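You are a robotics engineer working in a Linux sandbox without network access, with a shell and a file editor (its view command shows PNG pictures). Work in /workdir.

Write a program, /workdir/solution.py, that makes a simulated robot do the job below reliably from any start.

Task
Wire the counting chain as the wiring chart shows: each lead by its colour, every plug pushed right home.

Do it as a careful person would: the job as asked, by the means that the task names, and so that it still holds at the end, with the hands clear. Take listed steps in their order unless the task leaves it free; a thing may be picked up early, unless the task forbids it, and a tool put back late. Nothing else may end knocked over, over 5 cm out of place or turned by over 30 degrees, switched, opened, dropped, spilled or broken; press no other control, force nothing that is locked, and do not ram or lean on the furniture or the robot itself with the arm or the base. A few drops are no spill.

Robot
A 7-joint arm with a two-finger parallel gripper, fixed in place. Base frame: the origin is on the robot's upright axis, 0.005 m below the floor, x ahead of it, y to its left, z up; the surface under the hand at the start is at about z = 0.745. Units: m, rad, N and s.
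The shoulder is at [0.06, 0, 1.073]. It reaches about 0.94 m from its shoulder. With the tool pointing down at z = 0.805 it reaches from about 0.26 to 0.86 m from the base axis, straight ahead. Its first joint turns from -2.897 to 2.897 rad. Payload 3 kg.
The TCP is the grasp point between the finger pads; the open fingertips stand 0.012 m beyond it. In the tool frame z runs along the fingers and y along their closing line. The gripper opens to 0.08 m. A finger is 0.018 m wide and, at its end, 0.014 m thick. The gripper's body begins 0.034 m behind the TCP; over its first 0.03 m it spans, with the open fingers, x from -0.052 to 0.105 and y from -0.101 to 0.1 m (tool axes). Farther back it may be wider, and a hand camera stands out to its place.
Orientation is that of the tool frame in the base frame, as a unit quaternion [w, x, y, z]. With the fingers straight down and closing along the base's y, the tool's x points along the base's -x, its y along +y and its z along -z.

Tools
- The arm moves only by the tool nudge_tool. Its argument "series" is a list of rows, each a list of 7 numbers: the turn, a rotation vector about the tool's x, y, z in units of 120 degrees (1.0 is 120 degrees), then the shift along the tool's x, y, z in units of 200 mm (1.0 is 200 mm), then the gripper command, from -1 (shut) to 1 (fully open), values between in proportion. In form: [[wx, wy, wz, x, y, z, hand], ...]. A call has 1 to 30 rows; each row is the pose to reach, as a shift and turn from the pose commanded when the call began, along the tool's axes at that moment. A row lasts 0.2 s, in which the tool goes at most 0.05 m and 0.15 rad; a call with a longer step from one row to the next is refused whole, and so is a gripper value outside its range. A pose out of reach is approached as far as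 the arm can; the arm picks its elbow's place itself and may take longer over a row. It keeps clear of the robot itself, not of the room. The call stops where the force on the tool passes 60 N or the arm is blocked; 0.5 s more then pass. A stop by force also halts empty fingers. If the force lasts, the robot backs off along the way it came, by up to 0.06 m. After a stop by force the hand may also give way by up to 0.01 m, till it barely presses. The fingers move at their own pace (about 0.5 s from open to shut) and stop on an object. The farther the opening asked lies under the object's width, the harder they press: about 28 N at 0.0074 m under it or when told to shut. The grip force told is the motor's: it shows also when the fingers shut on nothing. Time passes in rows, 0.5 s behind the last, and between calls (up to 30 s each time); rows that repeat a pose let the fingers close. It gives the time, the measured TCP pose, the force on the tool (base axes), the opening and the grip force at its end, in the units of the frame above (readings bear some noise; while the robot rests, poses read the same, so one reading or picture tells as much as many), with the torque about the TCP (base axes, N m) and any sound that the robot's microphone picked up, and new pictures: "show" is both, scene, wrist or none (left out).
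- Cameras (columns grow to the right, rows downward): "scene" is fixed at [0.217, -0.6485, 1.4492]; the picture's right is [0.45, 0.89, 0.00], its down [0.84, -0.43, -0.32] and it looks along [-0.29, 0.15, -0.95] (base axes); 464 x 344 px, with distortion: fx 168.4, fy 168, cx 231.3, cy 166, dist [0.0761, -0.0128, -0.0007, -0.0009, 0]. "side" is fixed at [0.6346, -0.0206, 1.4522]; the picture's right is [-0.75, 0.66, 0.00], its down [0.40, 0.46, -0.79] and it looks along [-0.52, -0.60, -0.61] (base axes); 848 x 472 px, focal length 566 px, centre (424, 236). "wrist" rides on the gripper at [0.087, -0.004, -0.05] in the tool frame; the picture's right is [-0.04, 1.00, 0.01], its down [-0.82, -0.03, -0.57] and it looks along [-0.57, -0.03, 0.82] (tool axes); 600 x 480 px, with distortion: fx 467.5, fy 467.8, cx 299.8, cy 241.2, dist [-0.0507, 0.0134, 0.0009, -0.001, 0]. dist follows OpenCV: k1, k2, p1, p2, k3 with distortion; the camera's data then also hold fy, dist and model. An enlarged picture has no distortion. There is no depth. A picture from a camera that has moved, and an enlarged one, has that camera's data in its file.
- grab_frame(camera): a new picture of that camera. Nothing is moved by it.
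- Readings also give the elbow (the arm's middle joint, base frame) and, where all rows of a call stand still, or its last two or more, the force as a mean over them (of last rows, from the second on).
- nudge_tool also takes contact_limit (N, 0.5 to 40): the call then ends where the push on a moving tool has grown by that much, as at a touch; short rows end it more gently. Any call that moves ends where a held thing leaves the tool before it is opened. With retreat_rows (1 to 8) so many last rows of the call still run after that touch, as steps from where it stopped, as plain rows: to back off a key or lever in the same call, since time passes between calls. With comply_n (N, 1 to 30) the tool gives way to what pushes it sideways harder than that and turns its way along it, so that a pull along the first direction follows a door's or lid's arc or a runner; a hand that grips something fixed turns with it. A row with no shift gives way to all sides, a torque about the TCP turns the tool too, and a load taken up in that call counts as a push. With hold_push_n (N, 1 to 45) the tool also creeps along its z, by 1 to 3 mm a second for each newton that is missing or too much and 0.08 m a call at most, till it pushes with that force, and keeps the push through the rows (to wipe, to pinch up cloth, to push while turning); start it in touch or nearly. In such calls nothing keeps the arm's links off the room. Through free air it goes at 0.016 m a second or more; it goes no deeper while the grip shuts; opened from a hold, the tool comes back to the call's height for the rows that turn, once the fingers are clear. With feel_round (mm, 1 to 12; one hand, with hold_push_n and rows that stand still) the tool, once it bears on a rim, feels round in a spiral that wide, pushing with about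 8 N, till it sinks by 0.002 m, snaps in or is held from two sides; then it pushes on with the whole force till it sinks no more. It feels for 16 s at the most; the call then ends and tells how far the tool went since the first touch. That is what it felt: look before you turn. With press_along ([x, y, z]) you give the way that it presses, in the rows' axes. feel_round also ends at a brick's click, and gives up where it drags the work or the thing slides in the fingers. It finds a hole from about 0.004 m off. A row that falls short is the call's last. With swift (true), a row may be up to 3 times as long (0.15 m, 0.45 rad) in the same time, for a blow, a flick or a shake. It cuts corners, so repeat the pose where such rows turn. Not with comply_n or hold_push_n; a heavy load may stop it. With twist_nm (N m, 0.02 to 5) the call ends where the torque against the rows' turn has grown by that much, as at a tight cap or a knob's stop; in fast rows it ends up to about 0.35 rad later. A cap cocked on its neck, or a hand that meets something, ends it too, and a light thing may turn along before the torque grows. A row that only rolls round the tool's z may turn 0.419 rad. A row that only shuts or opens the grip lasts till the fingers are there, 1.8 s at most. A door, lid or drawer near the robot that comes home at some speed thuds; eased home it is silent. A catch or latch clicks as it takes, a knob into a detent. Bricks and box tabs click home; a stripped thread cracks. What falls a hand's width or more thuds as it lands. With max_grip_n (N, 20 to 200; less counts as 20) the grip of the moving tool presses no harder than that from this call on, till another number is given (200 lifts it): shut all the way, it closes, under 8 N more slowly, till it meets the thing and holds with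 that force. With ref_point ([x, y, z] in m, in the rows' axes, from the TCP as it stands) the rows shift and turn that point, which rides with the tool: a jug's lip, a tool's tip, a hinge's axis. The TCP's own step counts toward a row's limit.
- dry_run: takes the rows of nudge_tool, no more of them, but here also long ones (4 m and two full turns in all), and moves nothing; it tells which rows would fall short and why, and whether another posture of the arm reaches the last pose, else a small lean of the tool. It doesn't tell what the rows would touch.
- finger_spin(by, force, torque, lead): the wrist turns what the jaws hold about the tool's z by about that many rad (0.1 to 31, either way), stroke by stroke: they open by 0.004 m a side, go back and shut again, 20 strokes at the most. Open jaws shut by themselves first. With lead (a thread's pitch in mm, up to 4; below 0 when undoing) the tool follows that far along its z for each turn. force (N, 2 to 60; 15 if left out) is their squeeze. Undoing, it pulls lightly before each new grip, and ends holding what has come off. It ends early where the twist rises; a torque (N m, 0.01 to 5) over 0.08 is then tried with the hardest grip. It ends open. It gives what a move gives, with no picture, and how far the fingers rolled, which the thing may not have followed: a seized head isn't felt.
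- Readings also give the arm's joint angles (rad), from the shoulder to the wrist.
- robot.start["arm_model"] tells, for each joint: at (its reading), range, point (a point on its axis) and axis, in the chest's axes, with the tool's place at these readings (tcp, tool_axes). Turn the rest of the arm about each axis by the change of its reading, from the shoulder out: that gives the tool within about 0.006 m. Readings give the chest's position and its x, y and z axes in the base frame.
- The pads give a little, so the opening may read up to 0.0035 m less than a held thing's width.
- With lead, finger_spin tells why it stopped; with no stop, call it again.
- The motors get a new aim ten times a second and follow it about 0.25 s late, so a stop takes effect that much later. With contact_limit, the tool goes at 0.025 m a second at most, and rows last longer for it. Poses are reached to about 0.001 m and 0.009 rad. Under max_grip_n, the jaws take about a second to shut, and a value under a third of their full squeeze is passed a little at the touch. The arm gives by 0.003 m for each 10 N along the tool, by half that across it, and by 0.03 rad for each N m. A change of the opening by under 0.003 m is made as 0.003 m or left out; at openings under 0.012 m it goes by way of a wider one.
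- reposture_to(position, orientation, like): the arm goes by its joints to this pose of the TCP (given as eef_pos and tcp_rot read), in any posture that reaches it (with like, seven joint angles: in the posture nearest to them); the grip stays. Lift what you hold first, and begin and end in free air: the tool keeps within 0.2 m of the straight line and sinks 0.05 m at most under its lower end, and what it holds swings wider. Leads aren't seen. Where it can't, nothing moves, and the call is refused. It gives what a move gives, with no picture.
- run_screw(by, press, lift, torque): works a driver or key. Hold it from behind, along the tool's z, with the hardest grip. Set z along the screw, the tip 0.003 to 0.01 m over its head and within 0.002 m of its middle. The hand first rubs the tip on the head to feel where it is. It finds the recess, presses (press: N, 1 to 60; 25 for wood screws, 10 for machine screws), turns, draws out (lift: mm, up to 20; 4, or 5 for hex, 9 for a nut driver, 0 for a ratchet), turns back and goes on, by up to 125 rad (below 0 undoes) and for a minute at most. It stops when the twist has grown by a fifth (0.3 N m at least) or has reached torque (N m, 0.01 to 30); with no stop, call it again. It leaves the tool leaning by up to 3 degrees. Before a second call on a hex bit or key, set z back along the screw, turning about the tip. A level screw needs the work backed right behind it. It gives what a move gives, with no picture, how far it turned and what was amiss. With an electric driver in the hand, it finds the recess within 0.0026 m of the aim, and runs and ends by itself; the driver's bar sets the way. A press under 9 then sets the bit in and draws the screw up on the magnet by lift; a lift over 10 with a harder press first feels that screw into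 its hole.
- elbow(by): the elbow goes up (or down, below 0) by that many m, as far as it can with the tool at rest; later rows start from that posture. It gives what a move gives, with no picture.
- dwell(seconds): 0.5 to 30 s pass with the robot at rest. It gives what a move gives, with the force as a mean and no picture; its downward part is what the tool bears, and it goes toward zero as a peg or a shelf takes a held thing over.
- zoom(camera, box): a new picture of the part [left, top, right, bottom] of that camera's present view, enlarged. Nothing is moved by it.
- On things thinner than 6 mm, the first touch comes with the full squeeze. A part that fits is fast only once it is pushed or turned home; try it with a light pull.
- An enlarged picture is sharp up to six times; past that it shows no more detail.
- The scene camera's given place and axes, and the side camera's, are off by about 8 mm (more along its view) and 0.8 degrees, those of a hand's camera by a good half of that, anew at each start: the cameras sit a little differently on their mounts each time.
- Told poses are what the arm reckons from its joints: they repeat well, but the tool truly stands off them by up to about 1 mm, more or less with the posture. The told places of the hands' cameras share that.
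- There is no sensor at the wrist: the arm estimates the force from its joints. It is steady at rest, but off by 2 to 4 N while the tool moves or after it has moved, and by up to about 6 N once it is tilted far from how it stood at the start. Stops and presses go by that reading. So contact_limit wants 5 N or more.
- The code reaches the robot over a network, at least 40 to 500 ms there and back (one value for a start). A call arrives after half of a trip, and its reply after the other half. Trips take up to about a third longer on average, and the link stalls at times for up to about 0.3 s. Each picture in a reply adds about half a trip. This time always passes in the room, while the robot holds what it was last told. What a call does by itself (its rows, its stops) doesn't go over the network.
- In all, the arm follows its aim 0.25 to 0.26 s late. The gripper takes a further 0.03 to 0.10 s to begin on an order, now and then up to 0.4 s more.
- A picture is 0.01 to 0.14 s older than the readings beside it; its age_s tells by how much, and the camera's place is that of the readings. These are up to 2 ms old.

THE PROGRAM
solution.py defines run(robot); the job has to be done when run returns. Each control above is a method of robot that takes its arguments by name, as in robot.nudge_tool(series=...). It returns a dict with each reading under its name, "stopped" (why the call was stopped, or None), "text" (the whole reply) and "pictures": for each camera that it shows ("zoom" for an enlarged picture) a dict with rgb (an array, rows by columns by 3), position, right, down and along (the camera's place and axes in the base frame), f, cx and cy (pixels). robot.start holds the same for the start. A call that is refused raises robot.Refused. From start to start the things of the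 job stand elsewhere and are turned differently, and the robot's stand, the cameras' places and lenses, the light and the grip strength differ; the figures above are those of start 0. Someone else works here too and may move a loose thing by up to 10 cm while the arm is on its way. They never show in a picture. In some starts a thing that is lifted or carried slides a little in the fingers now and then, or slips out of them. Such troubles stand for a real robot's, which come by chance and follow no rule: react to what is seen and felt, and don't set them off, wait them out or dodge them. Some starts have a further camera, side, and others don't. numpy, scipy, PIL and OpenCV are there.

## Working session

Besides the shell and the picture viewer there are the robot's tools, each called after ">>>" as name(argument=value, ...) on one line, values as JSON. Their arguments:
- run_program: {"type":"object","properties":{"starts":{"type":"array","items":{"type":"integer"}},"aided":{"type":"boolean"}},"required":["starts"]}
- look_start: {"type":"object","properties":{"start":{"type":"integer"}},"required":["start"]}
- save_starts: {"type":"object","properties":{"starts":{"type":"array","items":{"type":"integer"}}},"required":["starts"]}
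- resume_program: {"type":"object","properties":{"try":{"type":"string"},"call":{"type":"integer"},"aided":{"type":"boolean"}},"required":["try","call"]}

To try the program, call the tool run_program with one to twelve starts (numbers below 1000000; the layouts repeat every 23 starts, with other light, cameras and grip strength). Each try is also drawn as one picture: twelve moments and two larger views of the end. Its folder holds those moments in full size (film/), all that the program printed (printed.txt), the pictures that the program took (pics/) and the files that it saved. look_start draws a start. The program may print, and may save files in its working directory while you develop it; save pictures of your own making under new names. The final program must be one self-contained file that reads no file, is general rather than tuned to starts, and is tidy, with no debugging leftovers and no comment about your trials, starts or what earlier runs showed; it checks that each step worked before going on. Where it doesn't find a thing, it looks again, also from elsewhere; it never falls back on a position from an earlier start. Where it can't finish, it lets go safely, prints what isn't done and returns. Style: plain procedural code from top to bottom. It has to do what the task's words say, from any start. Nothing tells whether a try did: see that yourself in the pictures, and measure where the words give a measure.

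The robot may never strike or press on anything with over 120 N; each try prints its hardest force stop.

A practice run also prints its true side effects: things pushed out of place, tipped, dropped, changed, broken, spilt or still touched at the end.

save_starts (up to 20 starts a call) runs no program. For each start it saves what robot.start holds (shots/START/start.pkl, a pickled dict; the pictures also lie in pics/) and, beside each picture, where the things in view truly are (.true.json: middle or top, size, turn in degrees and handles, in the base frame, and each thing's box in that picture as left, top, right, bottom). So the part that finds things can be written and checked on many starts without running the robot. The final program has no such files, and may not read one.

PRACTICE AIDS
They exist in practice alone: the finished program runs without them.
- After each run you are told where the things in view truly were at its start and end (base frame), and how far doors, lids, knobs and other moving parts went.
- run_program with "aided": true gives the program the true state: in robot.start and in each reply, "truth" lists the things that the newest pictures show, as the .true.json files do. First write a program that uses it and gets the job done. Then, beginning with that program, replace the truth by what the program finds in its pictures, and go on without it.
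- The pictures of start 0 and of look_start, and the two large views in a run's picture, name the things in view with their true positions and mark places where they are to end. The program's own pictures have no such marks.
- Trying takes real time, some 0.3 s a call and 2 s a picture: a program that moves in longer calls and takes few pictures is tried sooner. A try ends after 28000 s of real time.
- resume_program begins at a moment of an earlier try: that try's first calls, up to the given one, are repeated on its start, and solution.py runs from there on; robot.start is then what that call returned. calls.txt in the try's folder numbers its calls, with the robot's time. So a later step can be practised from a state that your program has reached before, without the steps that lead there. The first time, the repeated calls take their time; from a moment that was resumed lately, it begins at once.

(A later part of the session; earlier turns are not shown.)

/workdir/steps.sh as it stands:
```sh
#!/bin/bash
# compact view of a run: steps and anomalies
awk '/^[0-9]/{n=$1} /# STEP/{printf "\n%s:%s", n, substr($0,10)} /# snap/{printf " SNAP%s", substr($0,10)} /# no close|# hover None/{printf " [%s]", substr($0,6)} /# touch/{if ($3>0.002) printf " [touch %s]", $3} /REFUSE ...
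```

```bash
cd /workdir && cat src/85_begin.py src/90_run.py src/65_look.py; cat sub.py devwrap.py
```

```text
def begin(robot):
    start = robot.start
    take(start)
    wrist = start["pictures"]["wrist"]
    S["robot"] = robot
    S["model"] = {key: np.array(value, float) for key, value in start["arm_model"].items()}
    S["chest"] = np.array(start["chest position"], float)
    S["chest_axes"] = np.array(start["chest axes"], float).T
    S["shoulder"] = S["chest"] + S["chest_axes"] @ S["model"]["point"][0]
    S["home"], S["aim"], S["opening"] = S["tcp"], (S["tcp"], S["axes"]), 0.08
    S["lens"] = S["axes"].T @ (wrist["position"] - S["tcp"])
    S["sight"] = S["axes"].T @ wrist["along"]
    S["mount"] = np.zeros(6)
    S["plugged"], S["tried"], S["steps"], S["reach"] = set(), [], [], {}


def run(robot):
    begin(robot)
    if not find_rack():
        print("Not done: the instruments weren't found, so no lead is plugged in.")
        return
    feel_table(survey_table())
    for _ in range(32):
        step = choose_step(survey_table())
        if step is not None:
            action, plan = step
            dbg('STEP', plan["plug"]["colour"], *([plan["socket"], to_bench(plan["plug"]["place"])[:2].round(3), round(np.degrees(wrap(plan["plug"]["heading"] - S["rack"][3])))] + ([] if plan["course"] is None else [to_bench(plan["course"][4])[:2].round(3), round(np.degrees(wrap(direction(plan["course"][0] - plan["course"][4]) - S["rack"][3])))]) if "socket" in plan else ['draw', round(float(plan["cost"]), 1), 's', plan["s"], to_bench(plan["point"])[:2].round(3), to_bench(plan["end"])[:2].round(3), 'head', round(np.degrees(wrap(plan["heading"] - S["rack"][3]))), round(np.degrees(plan["turn"])), 'tilt', plan["tilt"], 'open', round(1000 * plan["opening"]), 'final', plan["final"]]))
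            S["steps"].append(plan["plug"]["colour"])
            action(plan)
            rise()
        if step is None or len(S["plugged"]) == len(SOCKETS):
            believed = sorted(S["plugged"])
            for socket in believed:
                check_socket(socket)
            if len(S["plugged"]) == len(believed):
                break
    overview([(0.0, -0.08)])
    for colour, sockets in CHART.items():
        for socket in sockets:
            if socket not in S["plugged"]:
                print(f"Not done: the {colour} lead isn't in {SOCKETS[socket]}.")
# ---------------------------------------------------------------- looking at the table

def look_down_at(point):
    """A close picture of a spot on the table from above, or None."""
    u, v, _ = to_bench(point)
    point = on_bench(np.clip(u, 0.12 - TABLE_END, TABLE_END - 0.12), v, 0)
    for heading in (S["rack"][3], bearing(point)):
        for slope in (0.25, 0.4, 0.55, 0.7):
            axes = tool_axes(heading, slope - 0.55)
            lens = axes @ S["lens"]
            eye = point - (SAFE_HEIGHT + lens[2]) * np.tan(slope) * unit(heading)
            if posture(at_height(eye - lens, SAFE_HEIGHT), axes) is not None:
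                return look() if travel(at_height(eye - lens, SAFE_HEIGHT), axes) else None
    return None


def overview(spots):
    """Pictures from high up; each shows the table from its spot (u, v) toward the robot."""
    pictures = []
    for u, v in sorted(spots, reverse=bool(to_bench(S["tcp"])[0] > 0)):
        for back in (0.38, 0.32, 0.44, 0.26):
            axes = tool_axes(S["rack"][3], np.arctan2(back, 0.5) - np.arctan(1.2))
            if travel(on_bench(u, v + back, 0.5) - axes @ S["lens"], axes, slack=0.05):
                pictures.append(look())
                break
    return pictures


def read_lead(masks, pictures, colour):
    """A lead that isn't plugged in at both ends: its cable, its loose plugs and where others lie over it."""
    empty = [socket for socket in CHART[colour] if socket not in S["plugged"]]
    anchor = on_bench(SOCKET_U[sum(CHART[colour]) - empty[0]], 0.03, 0.002) if len(empty) == 1 else None
    plugs = []
    for plug in detect_plugs(masks, colour)[:len(empty)]:
        nearest = min(pictures, key=lambda picture: np.linalg.norm(picture["position"] - plug["place"]))
        plugs.append(dict(refine_plug(plug, [nearest]) or plug, seen=True))
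    ends = [tail(plug) for plug in plugs] + ([] if anchor is None else [anchor])
    while len(ends) < 2:
        # A plug that can't be made out is taken to lie where its cable ends.
        row, column = np.unravel_index(cv2.blur(masks[colour], (25, 25)).argmax(), MAP_U.shape)
        course = trace_cable(masks, colour, None, ends[0] if ends else from_cells(column, row, 0.002))
        if len(course) < 12 or masks[colour].sum() < 300:
            return None
        pointing = course[0] - course[5]
        plugs.insert(0, {"colour": colour, "seen": False, "place": course[0], "pitch": 0.0,
                         "heading": np.arctan2(pointing[1], pointing[0])})
        ends.insert(0, tail(plugs[0]))
    cable = trace_cable(masks, colour, *ends)
    for plug, course in zip(plugs, (cable, cable[::-1])):
        plug["cable"] = course
    dense = ndimage.zoom(cable, (4, 1), order=1)
    shown = {other: sample(mask, cells(dense)[None])[0] for other, mask in masks.items()}
    solid = {other: sample(cv2.blur(mask, (21, 21)), cells(dense)[None])[0] > 0.12 for other, mask in masks.items()}
    under = {other: dense[solid[other] & (shown[other] > shown[colour] + 0.4)] for other in masks}
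    return {"colour": colour, "cable": cable, "plugs": plugs, "anchor": anchor,
            "under": {other: spots for other, spots in under.items() if len(spots)}}


def read_table(pictures):
    masks = table_map(pictures)
    leads = [read_lead(masks, pictures, colour) for colour in CHART if colour not in finished()]
    return {"masks": masks, "leads": [lead for lead in leads if lead],
            "whole": all(lead and all(plug["seen"] for plug in lead["plugs"]) for lead in leads)}


def survey_table():
    """Look over the table, and further afield if a plug is missing."""
    pictures = overview([(-0.2, -0.02), (0.2, -0.02)])
    bench = read_table(pictures)
    if bench["whole"]:
        return bench
    dbg('NOTE missing')
    return read_table(pictures + overview([(-0.36, -0.04), (-0.16, 0.14), (0.0, -0.08), (0.2, 0.14), (0.4, -0.04)]))


def sub(f,a,b):
    import glob
    f=glob.glob(f'/workdir/src/{f}*')[0] if f[0].isdigit() else f
    s=open(f).read();assert s.count(a)==1,(f,a,s.count(a));open(f,'w').write(s.replace(a,b))

def func(f,name,new):
    import glob,re
    f=glob.glob(f'/workdir/src/{f}*')[0];s=open(f).read()
    m=re.search(r'^def %s\(.*?(?=^def |^# ---|\Z)'%name,s,re.S|re.M);open(f,'w').write(s[:m.start()]+(new.strip('\n')+'\n\n\n' if new else '')+s[m.end():])


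_run=run
WATCH=True
CAP=2000
def run(robot):
    import pickle,sys,time,traceback
    log=[];out=open('dev.txt','w')
    class W:
        start=robot.start;Refused=robot.Refused
        def __getattr__(self,name):
            def f(**kw):
                fr=sys._getframe(1);st=[]
                while fr and len(st)<4:
                    st.append(fr.f_code.co_name);fr=fr.f_back
                try:r=getattr(robot,name)(**kw)
                except robot.Refused as e:
                    print(len(log),name,'REFUSED',e,file=out,flush=True);raise
                rr={k:v for k,v in r.items() if k!='pictures'}
                rr['pictures']={k:{a:b for a,b in v.items() if a!='rgb'} for k,v in (r.get('pictures') or {}).items()}
                log.append((name,kw,rr,st))
                ex=[l for l in r['text'].split('\n') if l.split(':')[0] not in ('clock','eef_pos','tcp_rot','force','mean force','torque','grip_width','finger_force','joint angles','elbow','chest position','chest axes',"joints allow a turn about the tool's z of")]
                s='%d %s %s'%(len(log),name[:5],'<'.join(st[:3]))
                if 'eef_pos' in r:
                    p=np.array(r['eef_pos']);F=np.array(r.get('mean force',r['force']))
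                    if 'rack' in S:F=to_bench(F+S['rack'][:3]);p=to_bench(p)
                    s+=' t=%.1f p=%s F=%s w=%.1f'%(r['clock'],(p*1000).round(1).tolist(),F.round(1).tolist(),r['grip_width']*1000)
                    if 'like' in kw:s+=' dq=%.2f dp=%.1f'%(abs(np.array(kw['like'])-r['joint angles']).max(),1000*np.linalg.norm(np.array(kw['position'])-r['eef_pos']))
                print(s,r.get('stopped') or '',' | '.join(ex) if name!='grab_frame' else '',file=out,flush=True)
                if r.get('clock',0)>CAP:raise StopIteration
                return r
            return f
    global dbg,TRUTH
    def TRUTH():
        if not robot.start.get('truth') or not WATCH:return ''
        r=S['robot'].grab_frame(camera='side' if 'side' in robot.start['pictures'] else 'scene')
        return [((to_bench(np.array(t['centre']))*1000).round().astype(int).tolist(),t.get('tilt')) for t in r.get('truth') or [] if t['name']==S['steps'][-1]+' plug']
    def dbg(*a,quiet=False):quiet or print('   #',*[np.round(x,4).tolist() if isinstance(x,(np.ndarray,float)) else x for x in a],file=out,flush=True)
    t0=time.time()
    try:_run(W())
    except StopIteration:print('CAP')
    finally:
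        print('real time %.0f cpu %.0f'%(time.time()-t0,time.process_time()),file=out,flush=True)
        st={k:v for k,v in robot.start.items() if k!='pictures'}
        pickle.dump(dict(log=log,start=st,S={k:v for k,v in S.items() if k not in ('robot','rack_views')}),open('log.pkl','wb'))
```

```bash
cd /workdir && cat src/30_cam.py src/40_rack.py src/50_leads.py
```

```text
# ---------------------------------------------------------------- cameras

def camera_frame(picture, mount=None):
    """Place and axes of a picture's camera; the wrist camera's are corrected for its mount."""
    axes = np.column_stack([picture["right"], picture["down"], picture["along"]])
    place = np.asarray(picture["position"], float)
    if not picture.get("on_hand"):
        return place, axes
    mount = S["mount"] if mount is None else mount
    return place + axes @ mount[:3], axes @ turn_matrix(mount[3:])


def project(picture, points, mount=None):
    """Pixels of base-frame points; those far out of view come out as (-1e4, -1e4)."""
    place, axes = camera_frame(picture, mount)
    local = (points - place) @ axes
    depth = np.maximum(local[..., 2], 1e-4)
    x, y = local[..., 0] / depth, local[..., 1] / depth
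    r2 = x * x + y * y
    k1, k2, p1, p2, k3 = picture.get("dist", np.zeros(5))
    radial = 1 + r2 * (k1 + r2 * (k2 + r2 * k3))
    column = picture["cx"] + picture["f"] * (x * radial + 2 * p1 * x * y + p2 * (r2 + 2 * x * x))
    row = picture["cy"] + picture.get("fy", picture["f"]) * (y * radial + p1 * (r2 + 2 * y * y) + 2 * p2 * x * y)
    pixels = np.stack([column, row], -1)
    pixels[r2 > 2 * (picture["cx"] ** 2 + picture["cy"] ** 2) / picture["f"] ** 2] = -1e4
    return pixels


def in_view(picture, pixels, border=0):
    height, width = picture["rgb"].shape[:2]
    return np.all((pixels >= border) & (pixels <= np.array([width, height]) - 1 - border), axis=-1)


def sample(image, pixels):
    """Bilinear samples of an image at a 2-D array of pixels; zero outside it."""
    pixels = pixels.astype(np.float32)
    return cv2.remap(image, pixels[..., 0], pixels[..., 1], cv2.INTER_LINEAR)


def balanced(rgb):
    """The picture scaled so that its commonest near-grey colour, the table's, reads (1, 1, 1)."""
    image = rgb.astype(np.float32) + 1
    few = image[::4, ::4].reshape(-1, 3)
    grey = few[(few.min(1) > 0.55 * few.max(1)) & (few.max(1) > 50)]
    return image / np.median(grey if len(grey) > 200 else few, axis=0)


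def on_bench(u, v, w, rack=None):
    """Base-frame points from rack coordinates."""
    x, y, z, facing = S["rack"] if rack is None else rack
    u, v, w = (np.asarray(a, float)[..., None] for a in (u, v, w))
    return np.array([x, y, z]) + u * unit(facing - np.pi / 2) - v * unit(facing) + w * UP


def to_bench(points):
    offset, facing = points - S["rack"][:3], S["rack"][3]
    return np.stack([offset @ unit(facing - np.pi / 2), -offset @ unit(facing), offset[..., 2]], -1)


def look():
    picture = S["robot"].grab_frame(camera="wrist")["pictures"]["wrist"]
    return dict(picture, on_hand=True, tool=S["axes"])


def view_pose(target, heading, tilt, distance):
    """The tool pose that puts `target` in the middle of the wrist picture at that distance."""
    axes = tool_axes(heading, tilt)
    return target - axes @ (S["lens"] + distance * S["sight"]), axes


# ---------------------------------------------------------------- finding the rack

def ramp(value, low, high):
    return np.clip((value - low) / (high - low), 0, 1)


def case_colours(picture):
    """How much each pixel looks like each instrument's case: red, black, cream, blue, green."""
    image = cv2.GaussianBlur(balanced(picture["rgb"]), (0, 0), 1.0)
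    red, green, blue = np.moveaxis(image, -1, 0)
    top = image.max(-1) + 0.08
    spread = np.ptp(image, axis=-1) / top
    return [ramp((red - np.maximum(green, blue)) / top, 0.1, 0.3),
            ramp(top, 0.85, 0.6) * ramp(spread, 0.35, 0.2),
            ramp(top, 0.7, 1.0) * ramp(spread, 0.45, 0.3) * (0.5 + 0.5 * ramp((green - blue) / top, 0.02, 0.08)),
            ramp((blue - red) / top, 0.12, 0.35),
            ramp((green - blue) / top, 0.03, 0.12) * ramp((green - red) / top, -0.02, 0.08)]


def guess_rack(pictures):
    """The rack pose, to a centimetre or two, that best explains the case colours in the pictures."""
    maps = [case_colours(picture) for picture in pictures]

    def scores(poses):
        ahead = unit(poses[:, 2])
        along = np.cross(ahead, UP)
        origin = np.column_stack([poses[:, :2], np.full(len(poses), TABLE_GUESS)])
        total = np.zeros(len(poses))
        for box, (left, right) in enumerate(BOXES):
            spots = np.array([(u, v, w) for u in (left + 0.018, right - 0.018)
                              for v, w in ((0, 0.02), (0, 0.075), (0.015, BOX_TOP), (0.1, BOX_TOP))])
            points = (origin[:, None] + spots[:, :1] * along[:, None] + spots[:, 1:2] * ahead[:, None]
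                      + spots[:, 2:] * UP)
            match, seen = np.zeros(len(poses)), np.full(len(poses), 2.0)
            for picture, colours in zip(pictures, maps):
                pixels = project(picture, points)
                visible = in_view(picture, pixels)
                index = np.rint(pixels * visible[..., None]).astype(int)
                match += (colours[box][index[..., 1], index[..., 0]] * visible).sum(1)
                seen += visible.sum(1)
            total += np.log(0.1 + match / seen)
        return np.exp(total / len(BOXES)) - 0.1

    azimuth, radius, skew = np.meshgrid(bearing(S["home"]) + np.arange(-1.4, 1.41, 0.04),
                                        np.arange(0.5, 0.95, 0.035), np.arange(-0.7, 0.71, 0.1))
    poses = np.column_stack([(S["shoulder"][0] + radius * np.cos(azimuth)).ravel(),
                             (S["shoulder"][1] + radius * np.sin(azimuth)).ravel(), (azimuth + skew).ravel()])
    near = np.stack(np.meshgrid(*[np.linspace(-1, 1, 7)] * 3), -1).reshape(-1, 3) * [0.02, 0.02, 0.06]
    poses = (poses[np.argsort(-scores(poses))[:12], None] + near).reshape(-1, 3)
    score = scores(poses)
    x, y, facing = poses[np.argmax(score)]
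    return np.array([x, y, TABLE_GUESS, facing]), score.max()


def find_rings(picture, rack):
    """Where a picture shows empty sockets, as points on the plane of the instruments' fronts."""
    pitch = 0.0005
    u, w = np.meshgrid(np.arange(-0.42, 0.42, pitch), np.arange(-0.03, 0.12, pitch))
    pixels = project(picture, on_bench(u, 0, w, rack))
    front = cv2.GaussianBlur(sample(picture["rgb"].mean(-1).astype(np.float32), pixels), (0, 0), 1.0)
    radius = np.hypot(*np.mgrid[-18:19, -18:19]) * pitch
    disc = (radius < 0.009).astype(np.float32)
    disc /= disc.sum()
    ring = cv2.GaussianBlur((radius > 0.0037).astype(np.float32), (0, 0), 1.6)
    ring -= (ring * disc).sum()
    ring /= np.sqrt((ring ** 2 * disc).sum())
    variance = cv2.filter2D(front ** 2, -1, disc) - cv2.filter2D(front, -1, disc) ** 2
    match = cv2.filter2D(front, -1, ring * disc) / np.sqrt(np.maximum(variance, 0) + 4)
    peaks = (match > 0.85) & (match == ndimage.maximum_filter(match, 21)) & in_view(picture, pixels, 15)
    rings = []
    for row, column in np.argwhere(peaks[1:-1, 1:-1]) + 1:
        across, upward = match[row, column - 1:column + 2], match[row - 1:row + 2, column]
        du, dw = (0.5 * pitch * (m[0] - m[2]) / (m[0] - 2 * m[1] + m[2] - 1e-9) for m in (across, upward))
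        rings.append(on_bench(u[row, column] + du, 0, w[row, column] + dw, rack))
    return np.array(rings).reshape(-1, 3)


def fit_rack(pictures, rack, table=TABLE_GUESS, table_error=0.02):
    """Fit the rack pose and the wrist camera's mount to the sockets seen. True if they agree."""
    sights = []
    for picture in pictures:
        place = camera_frame(picture)[0]
        rings = find_rings(picture, rack)
        for ring, pixel in zip(rings, project(picture, rings)):
            level = place + (ring - place) * (rack[2] + SOCKET_HEIGHT - place[2]) / (ring[2] - place[2])
            sights.append((picture, pixel, level))
    if len(sights) < 10:
        return False
    levels = np.array([level for _, _, level in sights])

    def gaps(pose):
        return np.linalg.norm(levels[:, None] - on_bench(SOCKET_U, 0, SOCKET_HEIGHT, pose), axis=-1)

    trials = [np.r_[on_bench(u, v, 0, rack), rack[3] + turn] for u in np.arange(-0.12, 0.121, 0.008)
              for v in np.arange(-0.08, 0.081, 0.008) for turn in np.arange(-0.12, 0.121, 0.03)]
    rack = min(trials, key=lambda pose: np.minimum(gaps(pose).min(1), 0.03).sum())
    pairs = [(picture, pixel, gap.argmin()) for (picture, pixel, _), gap in zip(sights, gaps(rack))
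             if gap.min() < 0.03]

    def misses(values):
        sockets = on_bench(SOCKET_U, 0, SOCKET_HEIGHT, values[:4])
        errors = [project(picture, sockets, values[4:])[socket] - pixel for picture, pixel, socket in pairs]
        return np.concatenate(errors + [(values[2:3] - table) / table_error, values[4:7] / 0.004, values[7:] / 0.008])

    fit = least_squares(misses, np.r_[rack, S["mount"]], loss="soft_l1", f_scale=2.0, x_scale=0.01)
    errors = np.linalg.norm(fit.fun[:-7].reshape(-1, 2), axis=1)
    good = [socket for (_, _, socket), error in zip(pairs, errors) if error < 3]
    if len(good) < 10 or len(set(good)) < 7:
        return False
    S["rack"], S["mount"] = fit.x[:4], fit.x[4:]
    return True


def survey_rack(pictures):
    """Look the rack over where the pictures suggest it stands. True once its sockets are located."""
    rack, _ = guess_rack(pictures)
    if not travel(*view_pose(on_bench(0, 0.03, 0, rack), rack[3], 0.15, 0.55), slack=0.06):
        return False
    rack, score = guess_rack([look()] * 2 + pictures)
    if score < 0.4:
        return False
    views = []
    for u, turn, tilt, distance in ((0.0, 0.0, 0.0, 0.34), (-0.15, 0.7, 0.2, 0.30), (-0.2, 0.0, 0.45, 0.25),
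                                    (0.15, -0.7, 0.2, 0.30), (0.2, 0.0, 0.45, 0.25)):
        if travel(*view_pose(on_bench(u, 0, SOCKET_HEIGHT, rack), rack[3] + turn, tilt, distance)):
            S["robot"].dwell(seconds=0.5)
            views.append(look())
    S["rack_views"] = views
    return fit_rack(views, rack) and fit_rack(views, S["rack"])


def find_rack():
    """Locate the rack from the fixed cameras, or else by sweeping the wrist camera round."""
    if survey_rack(list(S["robot"].start["pictures"].values())):
        return True
    for tilt in (0.2, 0.35):
        sweep = []
        for azimuth in bearing(S["home"]) + np.array([-0.9, -0.3, 0.3, 0.9]):
            if travel(S["shoulder"] + 0.42 * unit(azimuth) + 0.05 * UP, tool_axes(azimuth, tilt)):
                sweep.append(look())
        if sweep and survey_rack(sweep):
            return True
    return False


# ---------------------------------------------------------------- finding leads and plugs

def lead_colours(picture):
    """For each lead, how strongly each pixel has its colour."""
    if "leads" not in picture:
        image = cv2.GaussianBlur(balanced(picture["rgb"]), (0, 0), 0.7)
        hue = cv2.cvtColor(image, cv2.COLOR_RGB2HSV)[..., 0]
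        strength = np.ptp(image, axis=-1) / (image.max(-1) + 0.15)
        picture["leads"] = {colour: strength * ramp(np.abs((hue - own + 180) % 360 - 180), 30, 18)
                            for colour, own in HUES.items()}
    return picture["leads"]


def cells(points):
    """Map cells (column, row) of base-frame points."""
    return (to_bench(points)[..., :2] - [MAP_U[0, 0], MAP_V[0, 0]]) * 1000


def from_cells(column, row, height):
    return on_bench(MAP_U[0, 0] + column / 1000, MAP_V[0, 0] + row / 1000, height)


def table_map(pictures):
    """For each lead, a top view of where its colour lies on the table."""
    points = on_bench(MAP_U, MAP_V, 0.005)
    open_table = (MAP_V > 0.003) | (np.abs(MAP_U) > 0.37)
    nearest = np.full(MAP_U.shape, np.inf)
    masks = {colour: np.zeros(MAP_U.shape, np.float32) for colour in HUES}
    for picture in pictures:
        pixels = project(picture, points)
        rays = points - picture["position"]
        in_tool = rays @ picture["tool"]
        distance = np.linalg.norm(rays, axis=-1)
        short_of_fingers = -in_tool[..., 0] < 1.2 * in_tool[..., 2]
        better = in_view(picture, pixels, 2) & short_of_fingers & open_table & (distance < nearest)
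        nearest[better] = distance[better]
        for colour, strength in lead_colours(picture).items():
            flat = sample(strength, pixels)
            full = np.maximum(cv2.dilate(flat, np.ones((9, 9))), 0.3)
            masks[colour][better] = ramp(flat / full, 0.35, 0.75)[better]
    return masks


def detect_plugs(masks, colour):
    """The loose plugs of one colour in a table map, the clearest first."""
    mask = masks[colour]
    covered = np.clip(sum(masks.values()) - mask, 0, 1)
    bulk = cv2.GaussianBlur(mask, (0, 0), 4.5)
    along, across = (a.ravel() for a in np.meshgrid(np.arange(-24.0, 24.1), np.arange(-12.0, 12.1)))
    side = np.abs(across)
    barrel = (np.abs(along) < 9.5) & (side < 6.5)
    inside = [barrel & (across > 2), barrel & (across < -2), barrel & (along > 4), barrel & (along < -4),
              (along < -11) & (along > -22) & (side < 2.5)]
    outside = [(np.abs(along) < 10) & (side > 8.5), (along > 11) & (side < 7.5), (along < -12) & (side > 5.5)]
    angles = np.arange(0, 2 * np.pi, np.radians(7.5))[:, None]
    pattern = np.stack([along * np.cos(angles) - across * np.sin(angles),
                        along * np.sin(angles) + across * np.cos(angles)], -1)
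    peaks = np.argwhere((bulk > 0.48) & (bulk == cv2.dilate(bulk, np.ones((11, 11)))))
    found = []
    for row, column in sorted(peaks.tolist(), key=lambda peak: -bulk[peak[0], peak[1]])[:10]:
        centres = np.array([(column + i, row + j) for i in (-3, -1.5, 0, 1.5, 3) for j in (-3, -1.5, 0, 1.5, 3)])
        spots = (centres[:, None, None] + pattern).reshape(-1, len(along), 2)
        own, hidden = sample(mask, spots), sample(covered, spots)
        parts = [np.minimum(own + 0.5 * hidden, 1)[:, part].mean(1) for part in inside]
        parts += [1 - own[:, part].mean(1) for part in outside]
        score = 0.6 * np.mean(parts, 0) + 0.4 * np.min(parts, 0)
        centre, angle = centres[score.argmax() // len(angles)], angles[score.argmax() % len(angles), 0]
        front = centre + 500 * BARREL * np.array([np.cos(angle), np.sin(angle)])
        found.append({"colour": colour, "score": score.max(), "place": from_cells(*front, PLUG_RADIUS),
                      "heading": S["rack"][3] - np.pi / 2 - angle, "pitch": 0.0})
    plugs = []
    for plug in sorted(found, key=lambda plug: -plug["score"]):
        if plug["score"] > 0.68 and all(np.linalg.norm(grip_point(plug) - grip_point(p)) > 0.012 for p in plugs):
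            plugs.append(plug)
    return plugs


def plug_axis(plug):
    return unit(plug["heading"]) * np.cos(plug["pitch"]) + UP * np.sin(plug["pitch"])


def grip_point(plug):
    return plug["place"] - GRIP_BACK * plug_axis(plug)


def tail(plug):
    return plug["place"] - TAIL * plug_axis(plug)


def barrel_outline(plug, eye):
    """Points on the coloured part's outline as seen from `eye`, and the outward direction at each."""
    axis = plug_axis(plug)
    toward = eye - plug["place"]
    behind = toward @ axis < 0
    toward = toward - axis * (toward @ axis)
    graze = np.arccos(min(0.9, PLUG_RADIUS / np.linalg.norm(toward)))
    toward /= np.linalg.norm(toward)
    side = np.cross(axis, toward)
    marks = [(-back, PLUG_RADIUS, sign * graze, 0) for back in np.linspace(0.002, 0.017, 7) for sign in (-1, 1)]
    marks += [(-back, 0.0042 - 0.175 * (back - 0.021), sign * graze, 0) for back in (0.0245, 0.026, 0.0275)
              for sign in (-1, 1)]
    marks += [(0.0, PLUG_RADIUS, angle, 1) for angle in np.linspace(-0.8, 0.8, 8)]
    marks += [(-BARREL - 0.0006, 0.0062, sign * (2.05 if behind else 1.1), -1) for sign in (-1, 1)]
    ahead, radius, angle, end = np.array(marks).T[..., None]
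    radial = toward * np.cos(angle) + side * np.sin(angle)
    return plug["place"] + axis * ahead + radial * radius, axis * end + radial * (end <= 0)


def refine_plug(plug, pictures):
    """Fit a plug's place, heading and pitch to its colour edges. None if it isn't there."""
    def posed(values):
        return dict(plug, place=values[:3], heading=values[3], pitch=values[4])

    first = np.r_[plug["place"], plug["heading"], plug["pitch"]]
    leeway = np.array([0.01, 0.01, 0.003 if len(pictures) > 1 else 0.0002, 1.0, 0.2 if len(pictures) > 1 else 0.02])
    eyes = [camera_frame(picture)[0] for picture in pictures]
    values = first
    for reach in (0.005, 0.003, 0.002):
        edges = []
        for picture, eye in zip(pictures, eyes):
            points, outward = barrel_outline(posed(values), eye)
            pixels = project(picture, points)
            normals = project(picture, points + 0.001 * outward) - pixels
            normals /= np.linalg.norm(normals, axis=1, keepdims=True) + 1e-9
            scale = picture["f"] / np.linalg.norm(eye - values[:3])
            steps = np.arange(-reach * scale - 2, reach * scale + 2, 0.25)
            profiles = sample(lead_colours(picture)[plug["colour"]],
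                              pixels[:, None] + steps[:, None] * normals[:, None])
            fall = -ndimage.gaussian_filter1d(profiles, 4, axis=1, order=1, mode="nearest")
            clear = (fall.max(1) > 0.008) & in_view(picture, pixels, 4)
            edges.append((pixels + steps[fall.argmax(1), None] * normals, normals / scale, clear))

        def misses(values):
            errors = [((project(picture, barrel_outline(posed(values), eye)[0]) - edge) * normals).sum(1)[clear]
                      for picture, eye, (edge, normals, clear) in zip(pictures, eyes, edges)]
            return np.concatenate([error / 0.0004 for error in errors] + [(values - first) / leeway])

        fit = least_squares(misses, values, loss="soft_l1", x_scale=[0.001] * 3 + [0.05] * 2, max_nfev=25)
        values = fit.x
    agreeing = np.sum(np.abs(fit.fun[:-5]) < 2) / (len(pictures) * len(points))
    return dict(posed(values), agreeing=agreeing) if agreeing > 0.6 else None


def trace_cable(masks, colour, start, end):
    """The cable's course as points 5 mm apart; with no `start`, from as far back as it can be followed."""
    own = cv2.GaussianBlur(masks[colour], (0, 0), 1.2)[::2, ::2]
    any_lead = cv2.dilate(sum(masks.values()), np.ones((3, 3)))[::2, ::2]
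    cost = (1 / (0.03 + own + 0.12 * np.minimum(any_lead, 1))).ravel()
    index = np.arange(own.size).reshape(own.shape)
    links = [(index[:, :-1], index[:, 1:], 1.0), (index[:-1], index[1:], 1.0),
             (index[:-1, :-1], index[1:, 1:], 1.414), (index[:-1, 1:], index[1:, :-1], 1.414)]
    first, second = (np.concatenate([link[k].ravel() for link in links]) for k in (0, 1))
    length = np.concatenate([np.full(link[0].size, link[2]) for link in links])
    graph = sparse.csr_matrix((length * (cost[first] + cost[second]), (first, second)), shape=(own.size,) * 2)

    def node(point):
        return np.ravel_multi_index(np.rint(cells(point)[::-1] / 2).astype(int), own.shape, mode="clip")

    effort, previous = dijkstra(graph, directed=False, indices=node(end), return_predecessors=True)
    if start is None:
        effort[own.ravel() < 0.65] = np.inf
        nodes = [np.argmax(np.where(effort < effort.min() + 2000, effort, -1))]
    else:
        nodes = [node(start)]
    while previous[nodes[-1]] >= 0:
        nodes.append(previous[nodes[-1]])
    rows, columns = np.unravel_index(nodes, own.shape)
    course = ndimage.gaussian_filter1d(from_cells(2.0 * columns, 2.0 * rows, 0.002), 2, axis=0, mode="nearest")
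    arc = np.r_[0, np.cumsum(np.linalg.norm(np.diff(course, axis=0), axis=1))]
    return np.column_stack([np.interp(np.arange(0, arc[-1] + 1e-6, 0.005), arc, course[:, k]) for k in range(3)])
```

```bash
cd /workdir && cat src/60_plan.py; cat st.sh
```

```text
# ---------------------------------------------------------------- room for the hand

def hand_outline(opening):
    """Points on the hand's outer edges, in the tool frame."""
    body = [(side * x, y, z) for x, z in ((0.018, -0.036), (0.023, -0.06), (0.025, -0.1)) for side in (-1, 1)
            for y in np.linspace(-0.103, 0.103, 17)]
    block = [(-0.053, y, z) for y in (-0.022, 0.0, 0.022) for z in (-0.046, -0.083)]
    camera = [(x, y, z) for x, z in ((0.075, -0.06), (0.098, -0.049), (0.113, -0.072)) for y in (-0.018, 0.0, 0.018)]
    fingers = [(x, side * (opening / 2 + y), z) for y, z in ((0.0, 0.012), (0.014, 0.012), (0.026, -0.025))
               for x in (-0.009, 0.009) for side in (-1, 1)]
    return np.array(body + block + camera + fingers)


def clearance(points, earlier=()):
    """The least distance from a set of points to the rack, the plugs in it and the table's two ends.

    Here and below, the leads named in `earlier` are taken to be plugged in by then."""
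    blocks = [(-0.33, 0.33, 0.0, BOX_TOP), (-0.21, -0.08, -0.03, 0.165), (-0.362, 0.362, 0.006, 0.012),
              (-9.0, -TABLE_END, 9.0, 9.0), (TABLE_END, 9.0, 9.0, 9.0)]
    blocks += [(SOCKET_U[socket] - 0.008, SOCKET_U[socket] + 0.008, 0.05, 0.053)
               for socket in S["plugged"].union(*(CHART[colour] for colour in earlier))]
    u, v, w = np.moveaxis(to_bench(points), -1, 0)
    return np.min([np.maximum(np.maximum(left - u, u - right), np.maximum(v - front, w - top)).min(-1)
                   for left, right, front, top in blocks], axis=0)


def hand_room(position, axes, opening, earlier=()):
    return clearance(position + hand_outline(opening) @ axes.T, earlier)


def at_height(point, height):
    return np.r_[point[:2], S["rack"][2] + height]


def touch_height(tilt):
    """The TCP's height over the table when the fingertips touch it."""
    return 0.0123 * np.cos(tilt) + 0.009 * np.sin(tilt)


def patch(image, point, heading, along, across):
    """How many square millimetres of a map lie in a rectangle laid out from a point and a heading."""
    a, b = np.meshgrid(np.arange(*along, 0.002), np.arange(*across, 0.002))
    points = point + a[..., None] * unit(heading) + b[..., None] * unit(heading + np.pi / 2)
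    return 4 * sample(image, cells(points)).sum()


def stroke(image, points, width, value):
    cv2.polylines(image, [np.rint(cells(np.array(points))).astype(np.int32)], False, value, width)


def others(bench, plugs, cable, earlier=()):
    """Maps of all that lies on the table, and of the plugs alone, but for these plugs and this stretch of cable."""
    own, bodies = bench["masks"][plugs[0]["colour"]].copy(), np.zeros(MAP_U.shape, np.float32)
    foreign = sum(mask for colour, mask in bench["masks"].items() if colour not in earlier) - own
    stroke(own, cable, 14, 0)
    for plug in plugs:
        stroke(own, [plug["place"], tail(plug)], 26, 0)
        stroke(foreign, [plug["place"], plug["place"] + TIP * plug_axis(plug)], 16, 0)
    for lead in bench["leads"]:
        for other in lead["plugs"]:
            if lead["colour"] not in earlier and all(other is not plug for plug in plugs):
                stroke(bodies, [other["place"] + ahead * plug_axis(other) for ahead in (-0.015, 0.012)], 14, 1)
    return np.minimum(own + foreign + bodies, 1), bodies


def free_space(image):
    """A map of the distance to the nearest thing in a map."""
    return cv2.distanceTransform((image < 0.5).astype(np.uint8), cv2.DIST_L2, 3) / 1000


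def finished():
    return [colour for colour, sockets in CHART.items() if S["plugged"].issuperset(sockets)]


def arch_depth(points, earlier=()):
    """How deep points lie in the ground that the plugged leads hang over."""
    u, v, _ = np.moveaxis(to_bench(points), -1, 0)
    depth = np.full(u.shape, -1.0)
    for colour in finished() + list(earlier):
        left, right = SOCKET_U[list(CHART[colour])]
        depth = np.maximum(depth, np.minimum(np.minimum(u - left, right - u) + 0.01, 0.225 - 0.24 * (right - left) - v))
    return depth


def repeats(kind, point):
    return sum(done == kind and np.linalg.norm((place - point)[:2]) < 0.015 for done, place in S["tried"])


def can_reach(point, heading, tilt):
    """Whether the hand can come straight down onto this point of the table, clear of the robot's own body."""
    key = (*point[:2].round(3), round(heading, 2), tilt)
    if key not in S["reach"]:
        radii = np.linalg.norm((np.array([point, point - 0.15 * unit(heading)]) - S["shoulder"])[:, :2], axis=1)
        S["reach"][key] = radii.min() > 0.3 and posture_above(at_height(point, 0.01), tool_axes(heading, tilt),
                                                              SAFE_HEIGHT - 0.01) is not None
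    return S["reach"][key]


# ---------------------------------------------------------------- choosing what to do

def grasp_heading(plug, margin, earlier=()):
    """The heading in which the leaning hand can take this plug off the table, or None."""
    position = at_height(grip_point(plug), touch_height(TILT))
    for heading in plug["heading"] + np.radians([0, -6, 6, -12, 12] + ([] if margin else [-17, 17])):
        if (abs(wrap(heading - S["rack"][3])) < 2.7 and -2.2 < wrap(heading - bearing(position))
                and hand_room(position, tool_axes(heading, TILT), PLUG_OPENING, earlier) > 0.004 + margin
                and can_reach(position, heading, TILT)):
            return heading
    return None


def awkwardness(bench, plug, earlier=()):
    """From 0 to 4: how ill a plug lies to be taken as it is; from 2.5 on it has to be drawn clear first."""
    if not plug["seen"] or grasp_heading(plug, 0.003, earlier) is None:
        return 4.0
    everything, bodies = others(bench, [plug], plug["cable"][:16], earlier)
    point, span = grip_point(plug), PLUG_OPENING / 2 + 0.015
    area = (patch(everything, point, plug["heading"], (-0.008, 0.012), (-span, span))
            + patch(bodies, point, plug["heading"], (-0.012, 0.018), (-span, span))
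            + patch(bodies, point, plug["heading"], (-0.12, -0.1), (-0.016, 0.016)))
    return min(4.0, area / 5 + 1.3 * repeats("plug", plug["place"]))


def lie_cost(spots, headings, space, earlier=()):
    """How badly a plug would lie with its barrel at each of these spots."""
    ahead, aside, above = (hand_outline(PLUG_OPENING) @ tool_axes(0.0, TILT).T).T[..., None]
    room = clearance(spots[:, None] + ahead * unit(headings)[:, None] + aside * unit(headings + np.pi / 2)[:, None]
                     + (above + 0.013) * UP, earlier)
    at_grip, at_sleeve = sample(space, cells(np.stack([spots, spots + 0.025 * unit(headings)])))
    radius, slant = np.linalg.norm((spots - S["shoulder"])[:, :2], axis=1), wrap(headings - bearing(spots))
    return (3 * ramp(room, 0.04, 0.0) + 20 * np.maximum(-room, 0)
            + 2 * ramp(at_grip, 0.035, 0.015) + ramp(at_grip, 0.07, 0.03) + 0.5 * ramp(at_sleeve, 0.03, 0.008)
            + 3 * ramp(np.abs(slant - 0.2), 1.7, 2.6) + 3 * ramp(radius - 0.1 * np.cos(slant), 0.72, 0.80)
            + 3 * ramp(radius + 0.25 * np.minimum(slant ** 2, 0.7), 0.56, 0.48)
            + 4 * ramp(arch_depth(spots, earlier), -0.05, 0.02) + 4 * ramp(np.abs(to_bench(spots)[:, 0]), 0.39, 0.52))


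def plan_landing(bench, lead, earlier=()):
    """How to lay a hoisted lead down on the way to a socket: (cost, that socket, its course from the free end)."""
    space = free_space(others(bench, lead["plugs"], lead["cable"], earlier)[0])
    left, right = CHART[lead["colour"]]
    side, skew, bend = (a.ravel() for a in np.meshgrid((1, -1), np.arange(-0.6, 0.81, 0.1), np.arange(0.8, 2.61, 0.1)))
    sockets = np.where(side > 0, left, right)
    arc = np.arange(0, CABLE + TAIL + TIP, 0.005)
    headings = S["rack"][3] + np.pi + side * (skew + bend * np.minimum(arc / CABLE, 1)[:, None])
    courses = on_bench(SOCKET_U[sockets], SEATED + TAIL, 0) + np.cumsum(0.005 * unit(headings.T), axis=0)
    costs = lie_cost(courses[-8], headings[-1], space, earlier) + (skew - 0.1) ** 2 + 0.5 * (bend - 1.6) ** 2
    best = costs.argmin()
    return costs[best], sockets[best], courses[::-1, best]


def hold_options(point, course, on_barrel, in_the_way, own):
    """Ways to take hold of a cable or barrel that runs this way, the best first: (cost, heading, slant, tilt, opening)."""
    holds = []
    for slant in np.radians([0, -15, 15] if on_barrel else [0, -20, 20, -35, 35, -50, 50, -60, 60, -70, 70]):
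        for tilt, half_finger in ((0.0, 0.009), (0.45, 0.005)):
            opening = 2 * ((0.0115 if on_barrel else 0.007) + half_finger * abs(np.sin(slant))) / np.cos(slant)
            for heading in course + slant + np.array([0, np.pi]):
                if (opening > 0.08 or not -1.8 < wrap(heading - bearing(point)) < 2.2
                        or hand_room(at_height(point, touch_height(tilt)), tool_axes(heading, tilt), opening) < 0.005):
                    continue
                along, inner = (-half_finger - 0.002, half_finger + 0.003), opening / 2
                area = (patch(in_the_way, point, heading, along, (-inner - 0.017, inner + 0.017))
                        + patch(own, point, heading, along, (inner, inner + 0.015))
                        + patch(own, point, heading, along, (-inner - 0.015, -inner)))
                holds.append((slant ** 2 + 2 * tilt + 5 * min(1.0, area / 50), heading, slant, tilt, opening))
    return sorted(holds)


def draw_pose(plan, part):
    """The tool's pose when that part of a draw is done."""
    return (at_height(plan["point"] + part * (plan["end"] - plan["point"]), plan["height"]),
            tool_axes(plan["heading"] + part ** 2 * plan["turn"], plan["tilt"] * (1 - part ** 2)))


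def draw_options(bench, lead, plug):
    """Ways to draw a plug, by its barrel or by the cable close behind it, to where it can be taken."""
    cable, own, facing = plug["cable"], bench["masks"][plug["colour"]], S["rack"][3]
    everything, bodies = others(bench, [plug], cable[:40])
    space = free_space(everything)
    showing = sample(cv2.dilate(own, np.ones((3, 3))), cells(cable)[None])[0] > 0.5
    places = [(cable[i], direction(cable[i - 2] - cable[i + 2]), 0.005 * i)
              for i in range(3, min(32, len(cable) - 2), 2) if showing[i - 1:i + 2].all()]
    if plug["seen"]:
        places.append((at_height(plug["place"] - 0.01 * plug_axis(plug), 0.002), plug["heading"], 0.01 - TAIL))
    lengths, turns = (a.ravel() for a in np.meshgrid(np.arange(0.03, 0.28, 0.015), np.radians(np.arange(0, 360, 10))))
    plans = []
    for point, course, behind in places:
        on_barrel, ends = behind < 0, point + lengths[:, None] * unit(turns)
        # The cable swings about a point further back; the plug is laid down nearly in line with it.
        pivot = cable[min(len(cable) - 1, int((behind + 0.2) / 0.005))]
        relaxed = wrap(direction(ends - pivot) - facing)
        headings = facing + relaxed - np.sign(relaxed) * np.clip(np.abs(relaxed) - 1.4, 0, 0.8)
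        slack = np.linalg.norm(point - pivot) - np.linalg.norm(ends - pivot, axis=1)
        costs = (lie_cost(ends + (behind + TAIL - GRIP_BACK) * unit(headings), headings, space)
                 + 15 * max(0.0, behind - 0.02) + 2 * repeats("draw", point)
                 + 4 * ramp(arch_depth(point), -0.02, 0.02) + 12 * lengths + 1.5 * ramp(lengths, 0.07, 0.03)
                 + 2 * ramp(slack, 0.0, 0.1) + ramp(sample(space, cells(ends)[None])[0], 0.02, 0.008))
        if lead["anchor"] is not None:
            costs[np.linalg.norm(ends - lead["anchor"], axis=1) > CABLE - behind - 0.02] = np.inf
        for cost, heading, slant, tilt, opening in hold_options(point, course, on_barrel,
                                                                bodies if on_barrel else everything, own)[:2]:
            for choice in np.argsort(costs)[:4]:
                wanted = wrap(headings[choice] - course) - slant
                off = wrap(heading - bearing(point)) + wrap(bearing(point) - bearing(ends[choice]))
                turn = np.clip(off + wanted, -1.8, 2.4) - off
                plans.append({"cost": costs[choice] + cost + abs(wanted - turn), "plug": plug, "on_barrel": on_barrel,
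                              "point": point, "end": ends[choice], "heading": heading, "turn": turn, "tilt": tilt,
                              "opening": opening, "height": 0.09 if behind < 0.05 or arch_depth(point) > 0 else 0.05})
                dbg(plans[-1].update(s=round(behind * 1000), final=round(np.degrees(wrap(headings[choice] - facing)))), quiet=True)
    return plans


def plan_draw(bench, lead):
    """The best way to draw one of a lead's plugs clear that the arm can follow, or None."""
    plans = [plan for plug in lead["plugs"] for plan in draw_options(bench, lead, plug) if np.isfinite(plan["cost"])]
    for plan in sorted(plans, key=lambda plan: plan["cost"]):
        way = [draw_pose(plan, part) for part in np.linspace(0, 1, 10)]
        if (all(hand_room(*pose, 0.02) > 0.005 for pose in way) and posture(*way[5]) is not None
                and can_reach(plan["point"], plan["heading"], plan["tilt"])
                and can_reach(plan["end"], plan["heading"] + plan["turn"], 0.0)):
            return plan
    return None


def best_plug(bench, lead, earlier=()):
    """The plug to take a lead by, and the trouble to be expected with it."""
    def trouble(plug):
        awkward = awkwardness(bench, plug, earlier)
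        cornered = (awkward >= 2.5) * ramp(to_bench(plug["place"])[1], 0.1, 0.02) * (1 + len(earlier))
        pinned = any(np.linalg.norm(spots - plug["place"], axis=1).min() < 0.06
                     for colour, spots in lead["under"].items() if colour not in earlier)
        overhung = ramp(arch_depth(plug["cable"][:20], earlier), -0.05, 0.02)
        cramped = ramp(np.linalg.norm((plug["place"] - S["shoulder"])[:2]), 0.48, 0.32)
        return awkward + 2 * cornered + 2 * pinned + 4.5 * overhung[0] + 1.5 * overhung[-1] + cramped

    return min(((plug, trouble(plug)) for plug in lead["plugs"]), key=lambda choice: choice[1])


def rank_leads(bench):
    """The leads that are left, each ranked by the least trouble that all of them give if it comes first."""
    leads = {lead["colour"]: lead for lead in bench["leads"]}

    @functools.lru_cache(maxsize=None)
    def trouble(colour, earlier):
        lead, done = leads[colour], earlier | {colour}
        return (best_plug(bench, lead, earlier)[1] + min(3.0, plan_landing(bench, lead, earlier)[0])
                + 3 * len(lead["under"].keys() - earlier) + 8 * max(0.0, arch_depth(lead["cable"], earlier).max())
                + min((trouble(other, done) for other in leads.keys() - done), default=0.0))

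    def rank(lead):
        setbacks = max(0, S["steps"].count(lead["colour"]) - 5)
        dbg(lead["colour"], *[(p["seen"], to_bench(p["place"])[:2].round(3).tolist(), round(np.degrees(wrap(p["heading"] - S["rack"][3]))), round(float(awkwardness(bench, p)), 1)) for p in lead["plugs"]], 'len', len(lead["cable"]), 'under', *lead["under"], 'trouble', float(trouble(lead["colour"], frozenset())))
        return trouble(lead["colour"], frozenset()) - 20 * (lead["anchor"] is not None) + 8 * setbacks

    return sorted(bench["leads"], key=rank)


def choose_step(bench):
    """The next thing to do, as a function and its plan, or None."""
    for lead in rank_leads(bench):
        plug = best_plug(bench, lead)[0]
        plan = plan_draw(bench, lead) if awkwardness(bench, plug) >= 2.5 else None
        if plan is not None:
            return draw_clear, plan
        if plug["seen"] and repeats("plug", plug["place"]) < 4 and grasp_heading(plug, 0.0) is not None:
            if lead["anchor"] is not None:
                return plug_in, {"plug": plug, "socket": min(set(CHART[lead["colour"]]) - S["plugged"]), "course": None}
            _, socket, course = plan_landing(bench, lead)
            return plug_in, {"plug": plug, "socket": socket, "course": course, "under": lead["under"]}
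    return None


#!/bin/bash
for d in "$@"; do echo "== $d $(cat $d/printed.txt | head -5)"; ./steps.sh $d | sed -E 's/( \[REFUSED\]){2,}/ [REFUSED+]/g; s/, /,/g; s/ 0\.0 \[/ [/g; s/ head .* final [-0-9]+//; s/0\.([0-9]{2})[0-9]/.\1/g; s/\[[0-7] \[[-0-9.]+,([-0-9.]+)\]\]/\1/g' | grep -v '^$'; done
```

```bash
cd /workdir && ./st.sh runs/017_start130 runs/017_start133; ls runs/017_start130 runs/017_start130/pics | head -80
```

```text
== runs/017_start130 
30: yellow 5 [-.19,.08] 56 [-.15,.32] 100 [19 [-1.1,31.9,-1.6]] [26 [-1.4,22.9,-0.5]] [22 16 [-1.4,22.9,-0.5]] [35 [-1.4,22.9,-0.5]] [35 6 [-1.4,22.9,-0.5]] [35 6 [-1.4,22.9,-0.5]] [44 [-1.4,22.9,-0.5]] [not in 10 .01]
89: red 1 [-0.15,.20] 40 [-.39,.36] 111 [REFUSED] SNAP 19 [-0.9,27.8,0.3]
136: red 0 [-.37,.34] 83 SNAP 19 [-0.9,27.9,-0.2]
173: yellow 5 [-.18,.33] 100 [-.15,.32] 100 [REFUSED+] [19 [-0.9,31.9,-2.1]] SNAP 26 [-1.1,25.2,-1.8]
246: yellow 2 [-.13,.32] 95 [19 [-0.9,31.0,-1.8]] SNAP 26 [-1.1,26.5,-2.2]
282: green 4 [.29,.24] -99 [.33,.25] -83 [REFUSED+] SNAP 19 [-0.7,27.5,0.4]
353: green 7 [.33,.23] -121 SNAP 19 [-0.9,27.1,-0.4]
388: blue 3 [-.31,.28] 103 [.27,.25] -83 [REFUSED] SNAP 19 [-0.9,27.5,-0.0]
438: blue 6 [.26,.25] -87 [19 [-1.1,31.4,-2.3]] [26 [-0.9,25.8,-3.1]] [22 16 [-0.7,22.8,-0.2]] [35 [-0.7,22.8,-0.2]] [35 6 [-0.7,22.8,-0.2]] [35 6 [-0.7,22.8,-0.2]] [44 [-0.7,22.8,-0.2]] [not in 4 .01]
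487: blue 6 [.26,.25] -89 SNAP 19 [-0.7,27.2,-0.1] 0.3 -0.0 0.8 0.1 0.7 0.6 0.7 -0.1
real time 1751 cpu 19
== runs/017_start133 
31: red draw 3.3 s 45 [.07,.07] [.14,.19] [w 2.2]
52: red 1 [0.22,.20] -98 [-.39,.36] 111 [REFUSED+] [19 [0.5,32.6,0.6]] [26 [0.3,31.4,0.7]] [22 16 [0.3,31.4,0.6]] [35 [0.2,31.3,0.7]] [35 6 [0.3,31.2,0.8]] [35 6 [0.3,31.2,0.7]] [44 [0.4,31.1,0.7]] SNAP 48 8 [1.2,45.8,-2.1] [shoulder .005 True]
124: red 0 [-.38,.34] 132 [19 [0.6,32.7,-0.5]] [26 [0.5,31.9,-0.3]] [22 16 [0.6,31.8,-0.2]] SNAP 35 [0.6,26.8,-0.4]
164: yellow 5 [.24,.11] -83 [-.15,.32] 100 SNAP 19 [-0.5,28.5,-0.4]
209: yellow 2 [-.13,.31] 90 [19 [-0.1,32.5,-1.5]] [26 [0.0,31.6,-1.7]] SNAP 22 16 [-0.0,27.6,1.0]
249: green 4 [.26,.20] -68 [.36,.20] -71 [REFUSED+] [19 [-0.0,32.8,-1.0]] [26 [0.1,32.0,-0.9]] SNAP 22 16 [0.2,28.4,-0.7]
307: green 7 [.35,.20] -77 [19 [-0.4,32.6,0.2]] [26 [-0.5,31.9,0.1]] [22 16 [-0.4,31.9,0.2]] SNAP 35 [-0.5,27.1,-0.2]
343: blue 3 [-0.13,0.24] 90 [.27,.25] -83 [19 [-0.0,31.9,-0.4]] SNAP 26 [-0.0,27.4,-0.4]
391: blue 6 [0.28,.23] -125 [19 [-0.7,31.9,-0.1]] SNAP 26 [-0.2,27.8,0.1] -1.0 -0.4 -0.5 -0.1 0.5 0.2 0.3 0.3
real time 1325 cpu 17
runs/017_start130:
calls.txt
dev.txt
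film
film.png
log.pkl
pics
printed.txt
solution.py

runs/017_start130/pics:
000_scene.json
000_scene.png
000_side.json
000_side.png
000_wrist.json
000_wrist.png
002_wrist.json
002_wrist.png
006_wrist.json
006_wrist.png
009_wrist.json
009_wrist.png
013_wrist.json
013_wrist.png
016_wrist.json
016_wrist.png
020_wrist.json
020_wrist.png
023_wrist.json
023_wrist.png
025_wrist.json
025_wrist.png
034_wrist.json
034_wrist.png
037_wrist.json
037_wrist.png
041_wrist.json
041_wrist.png
046_wrist.json
046_wrist.png
110_wrist.json
110_wrist.png
112_wrist.json
112_wrist.png
115_wrist.json
115_wrist.png
119_wrist.json
119_wrist.png
166_wrist.json
166_wrist.png
168_wrist.json
168_wrist.png
174_wrist.json
174_wrist.png
178_wrist.json
178_wrist.png
207_wrist.json
207_wrist.png
209_wrist.json
209_wrist.png
212_wrist.json
212_wrist.png
217_wrist.json
217_wrist.png
306_wrist.json
306_wrist.png
308_wrist.json
308_wrist.png
310_wrist.json
310_wrist.png
315_wrist.json
315_wrist.png
344_wrist.json
344_wrist.png
346_wrist.json
346_wrist.png
348_wrist.json
348_wrist.png
353_wrist.json
```

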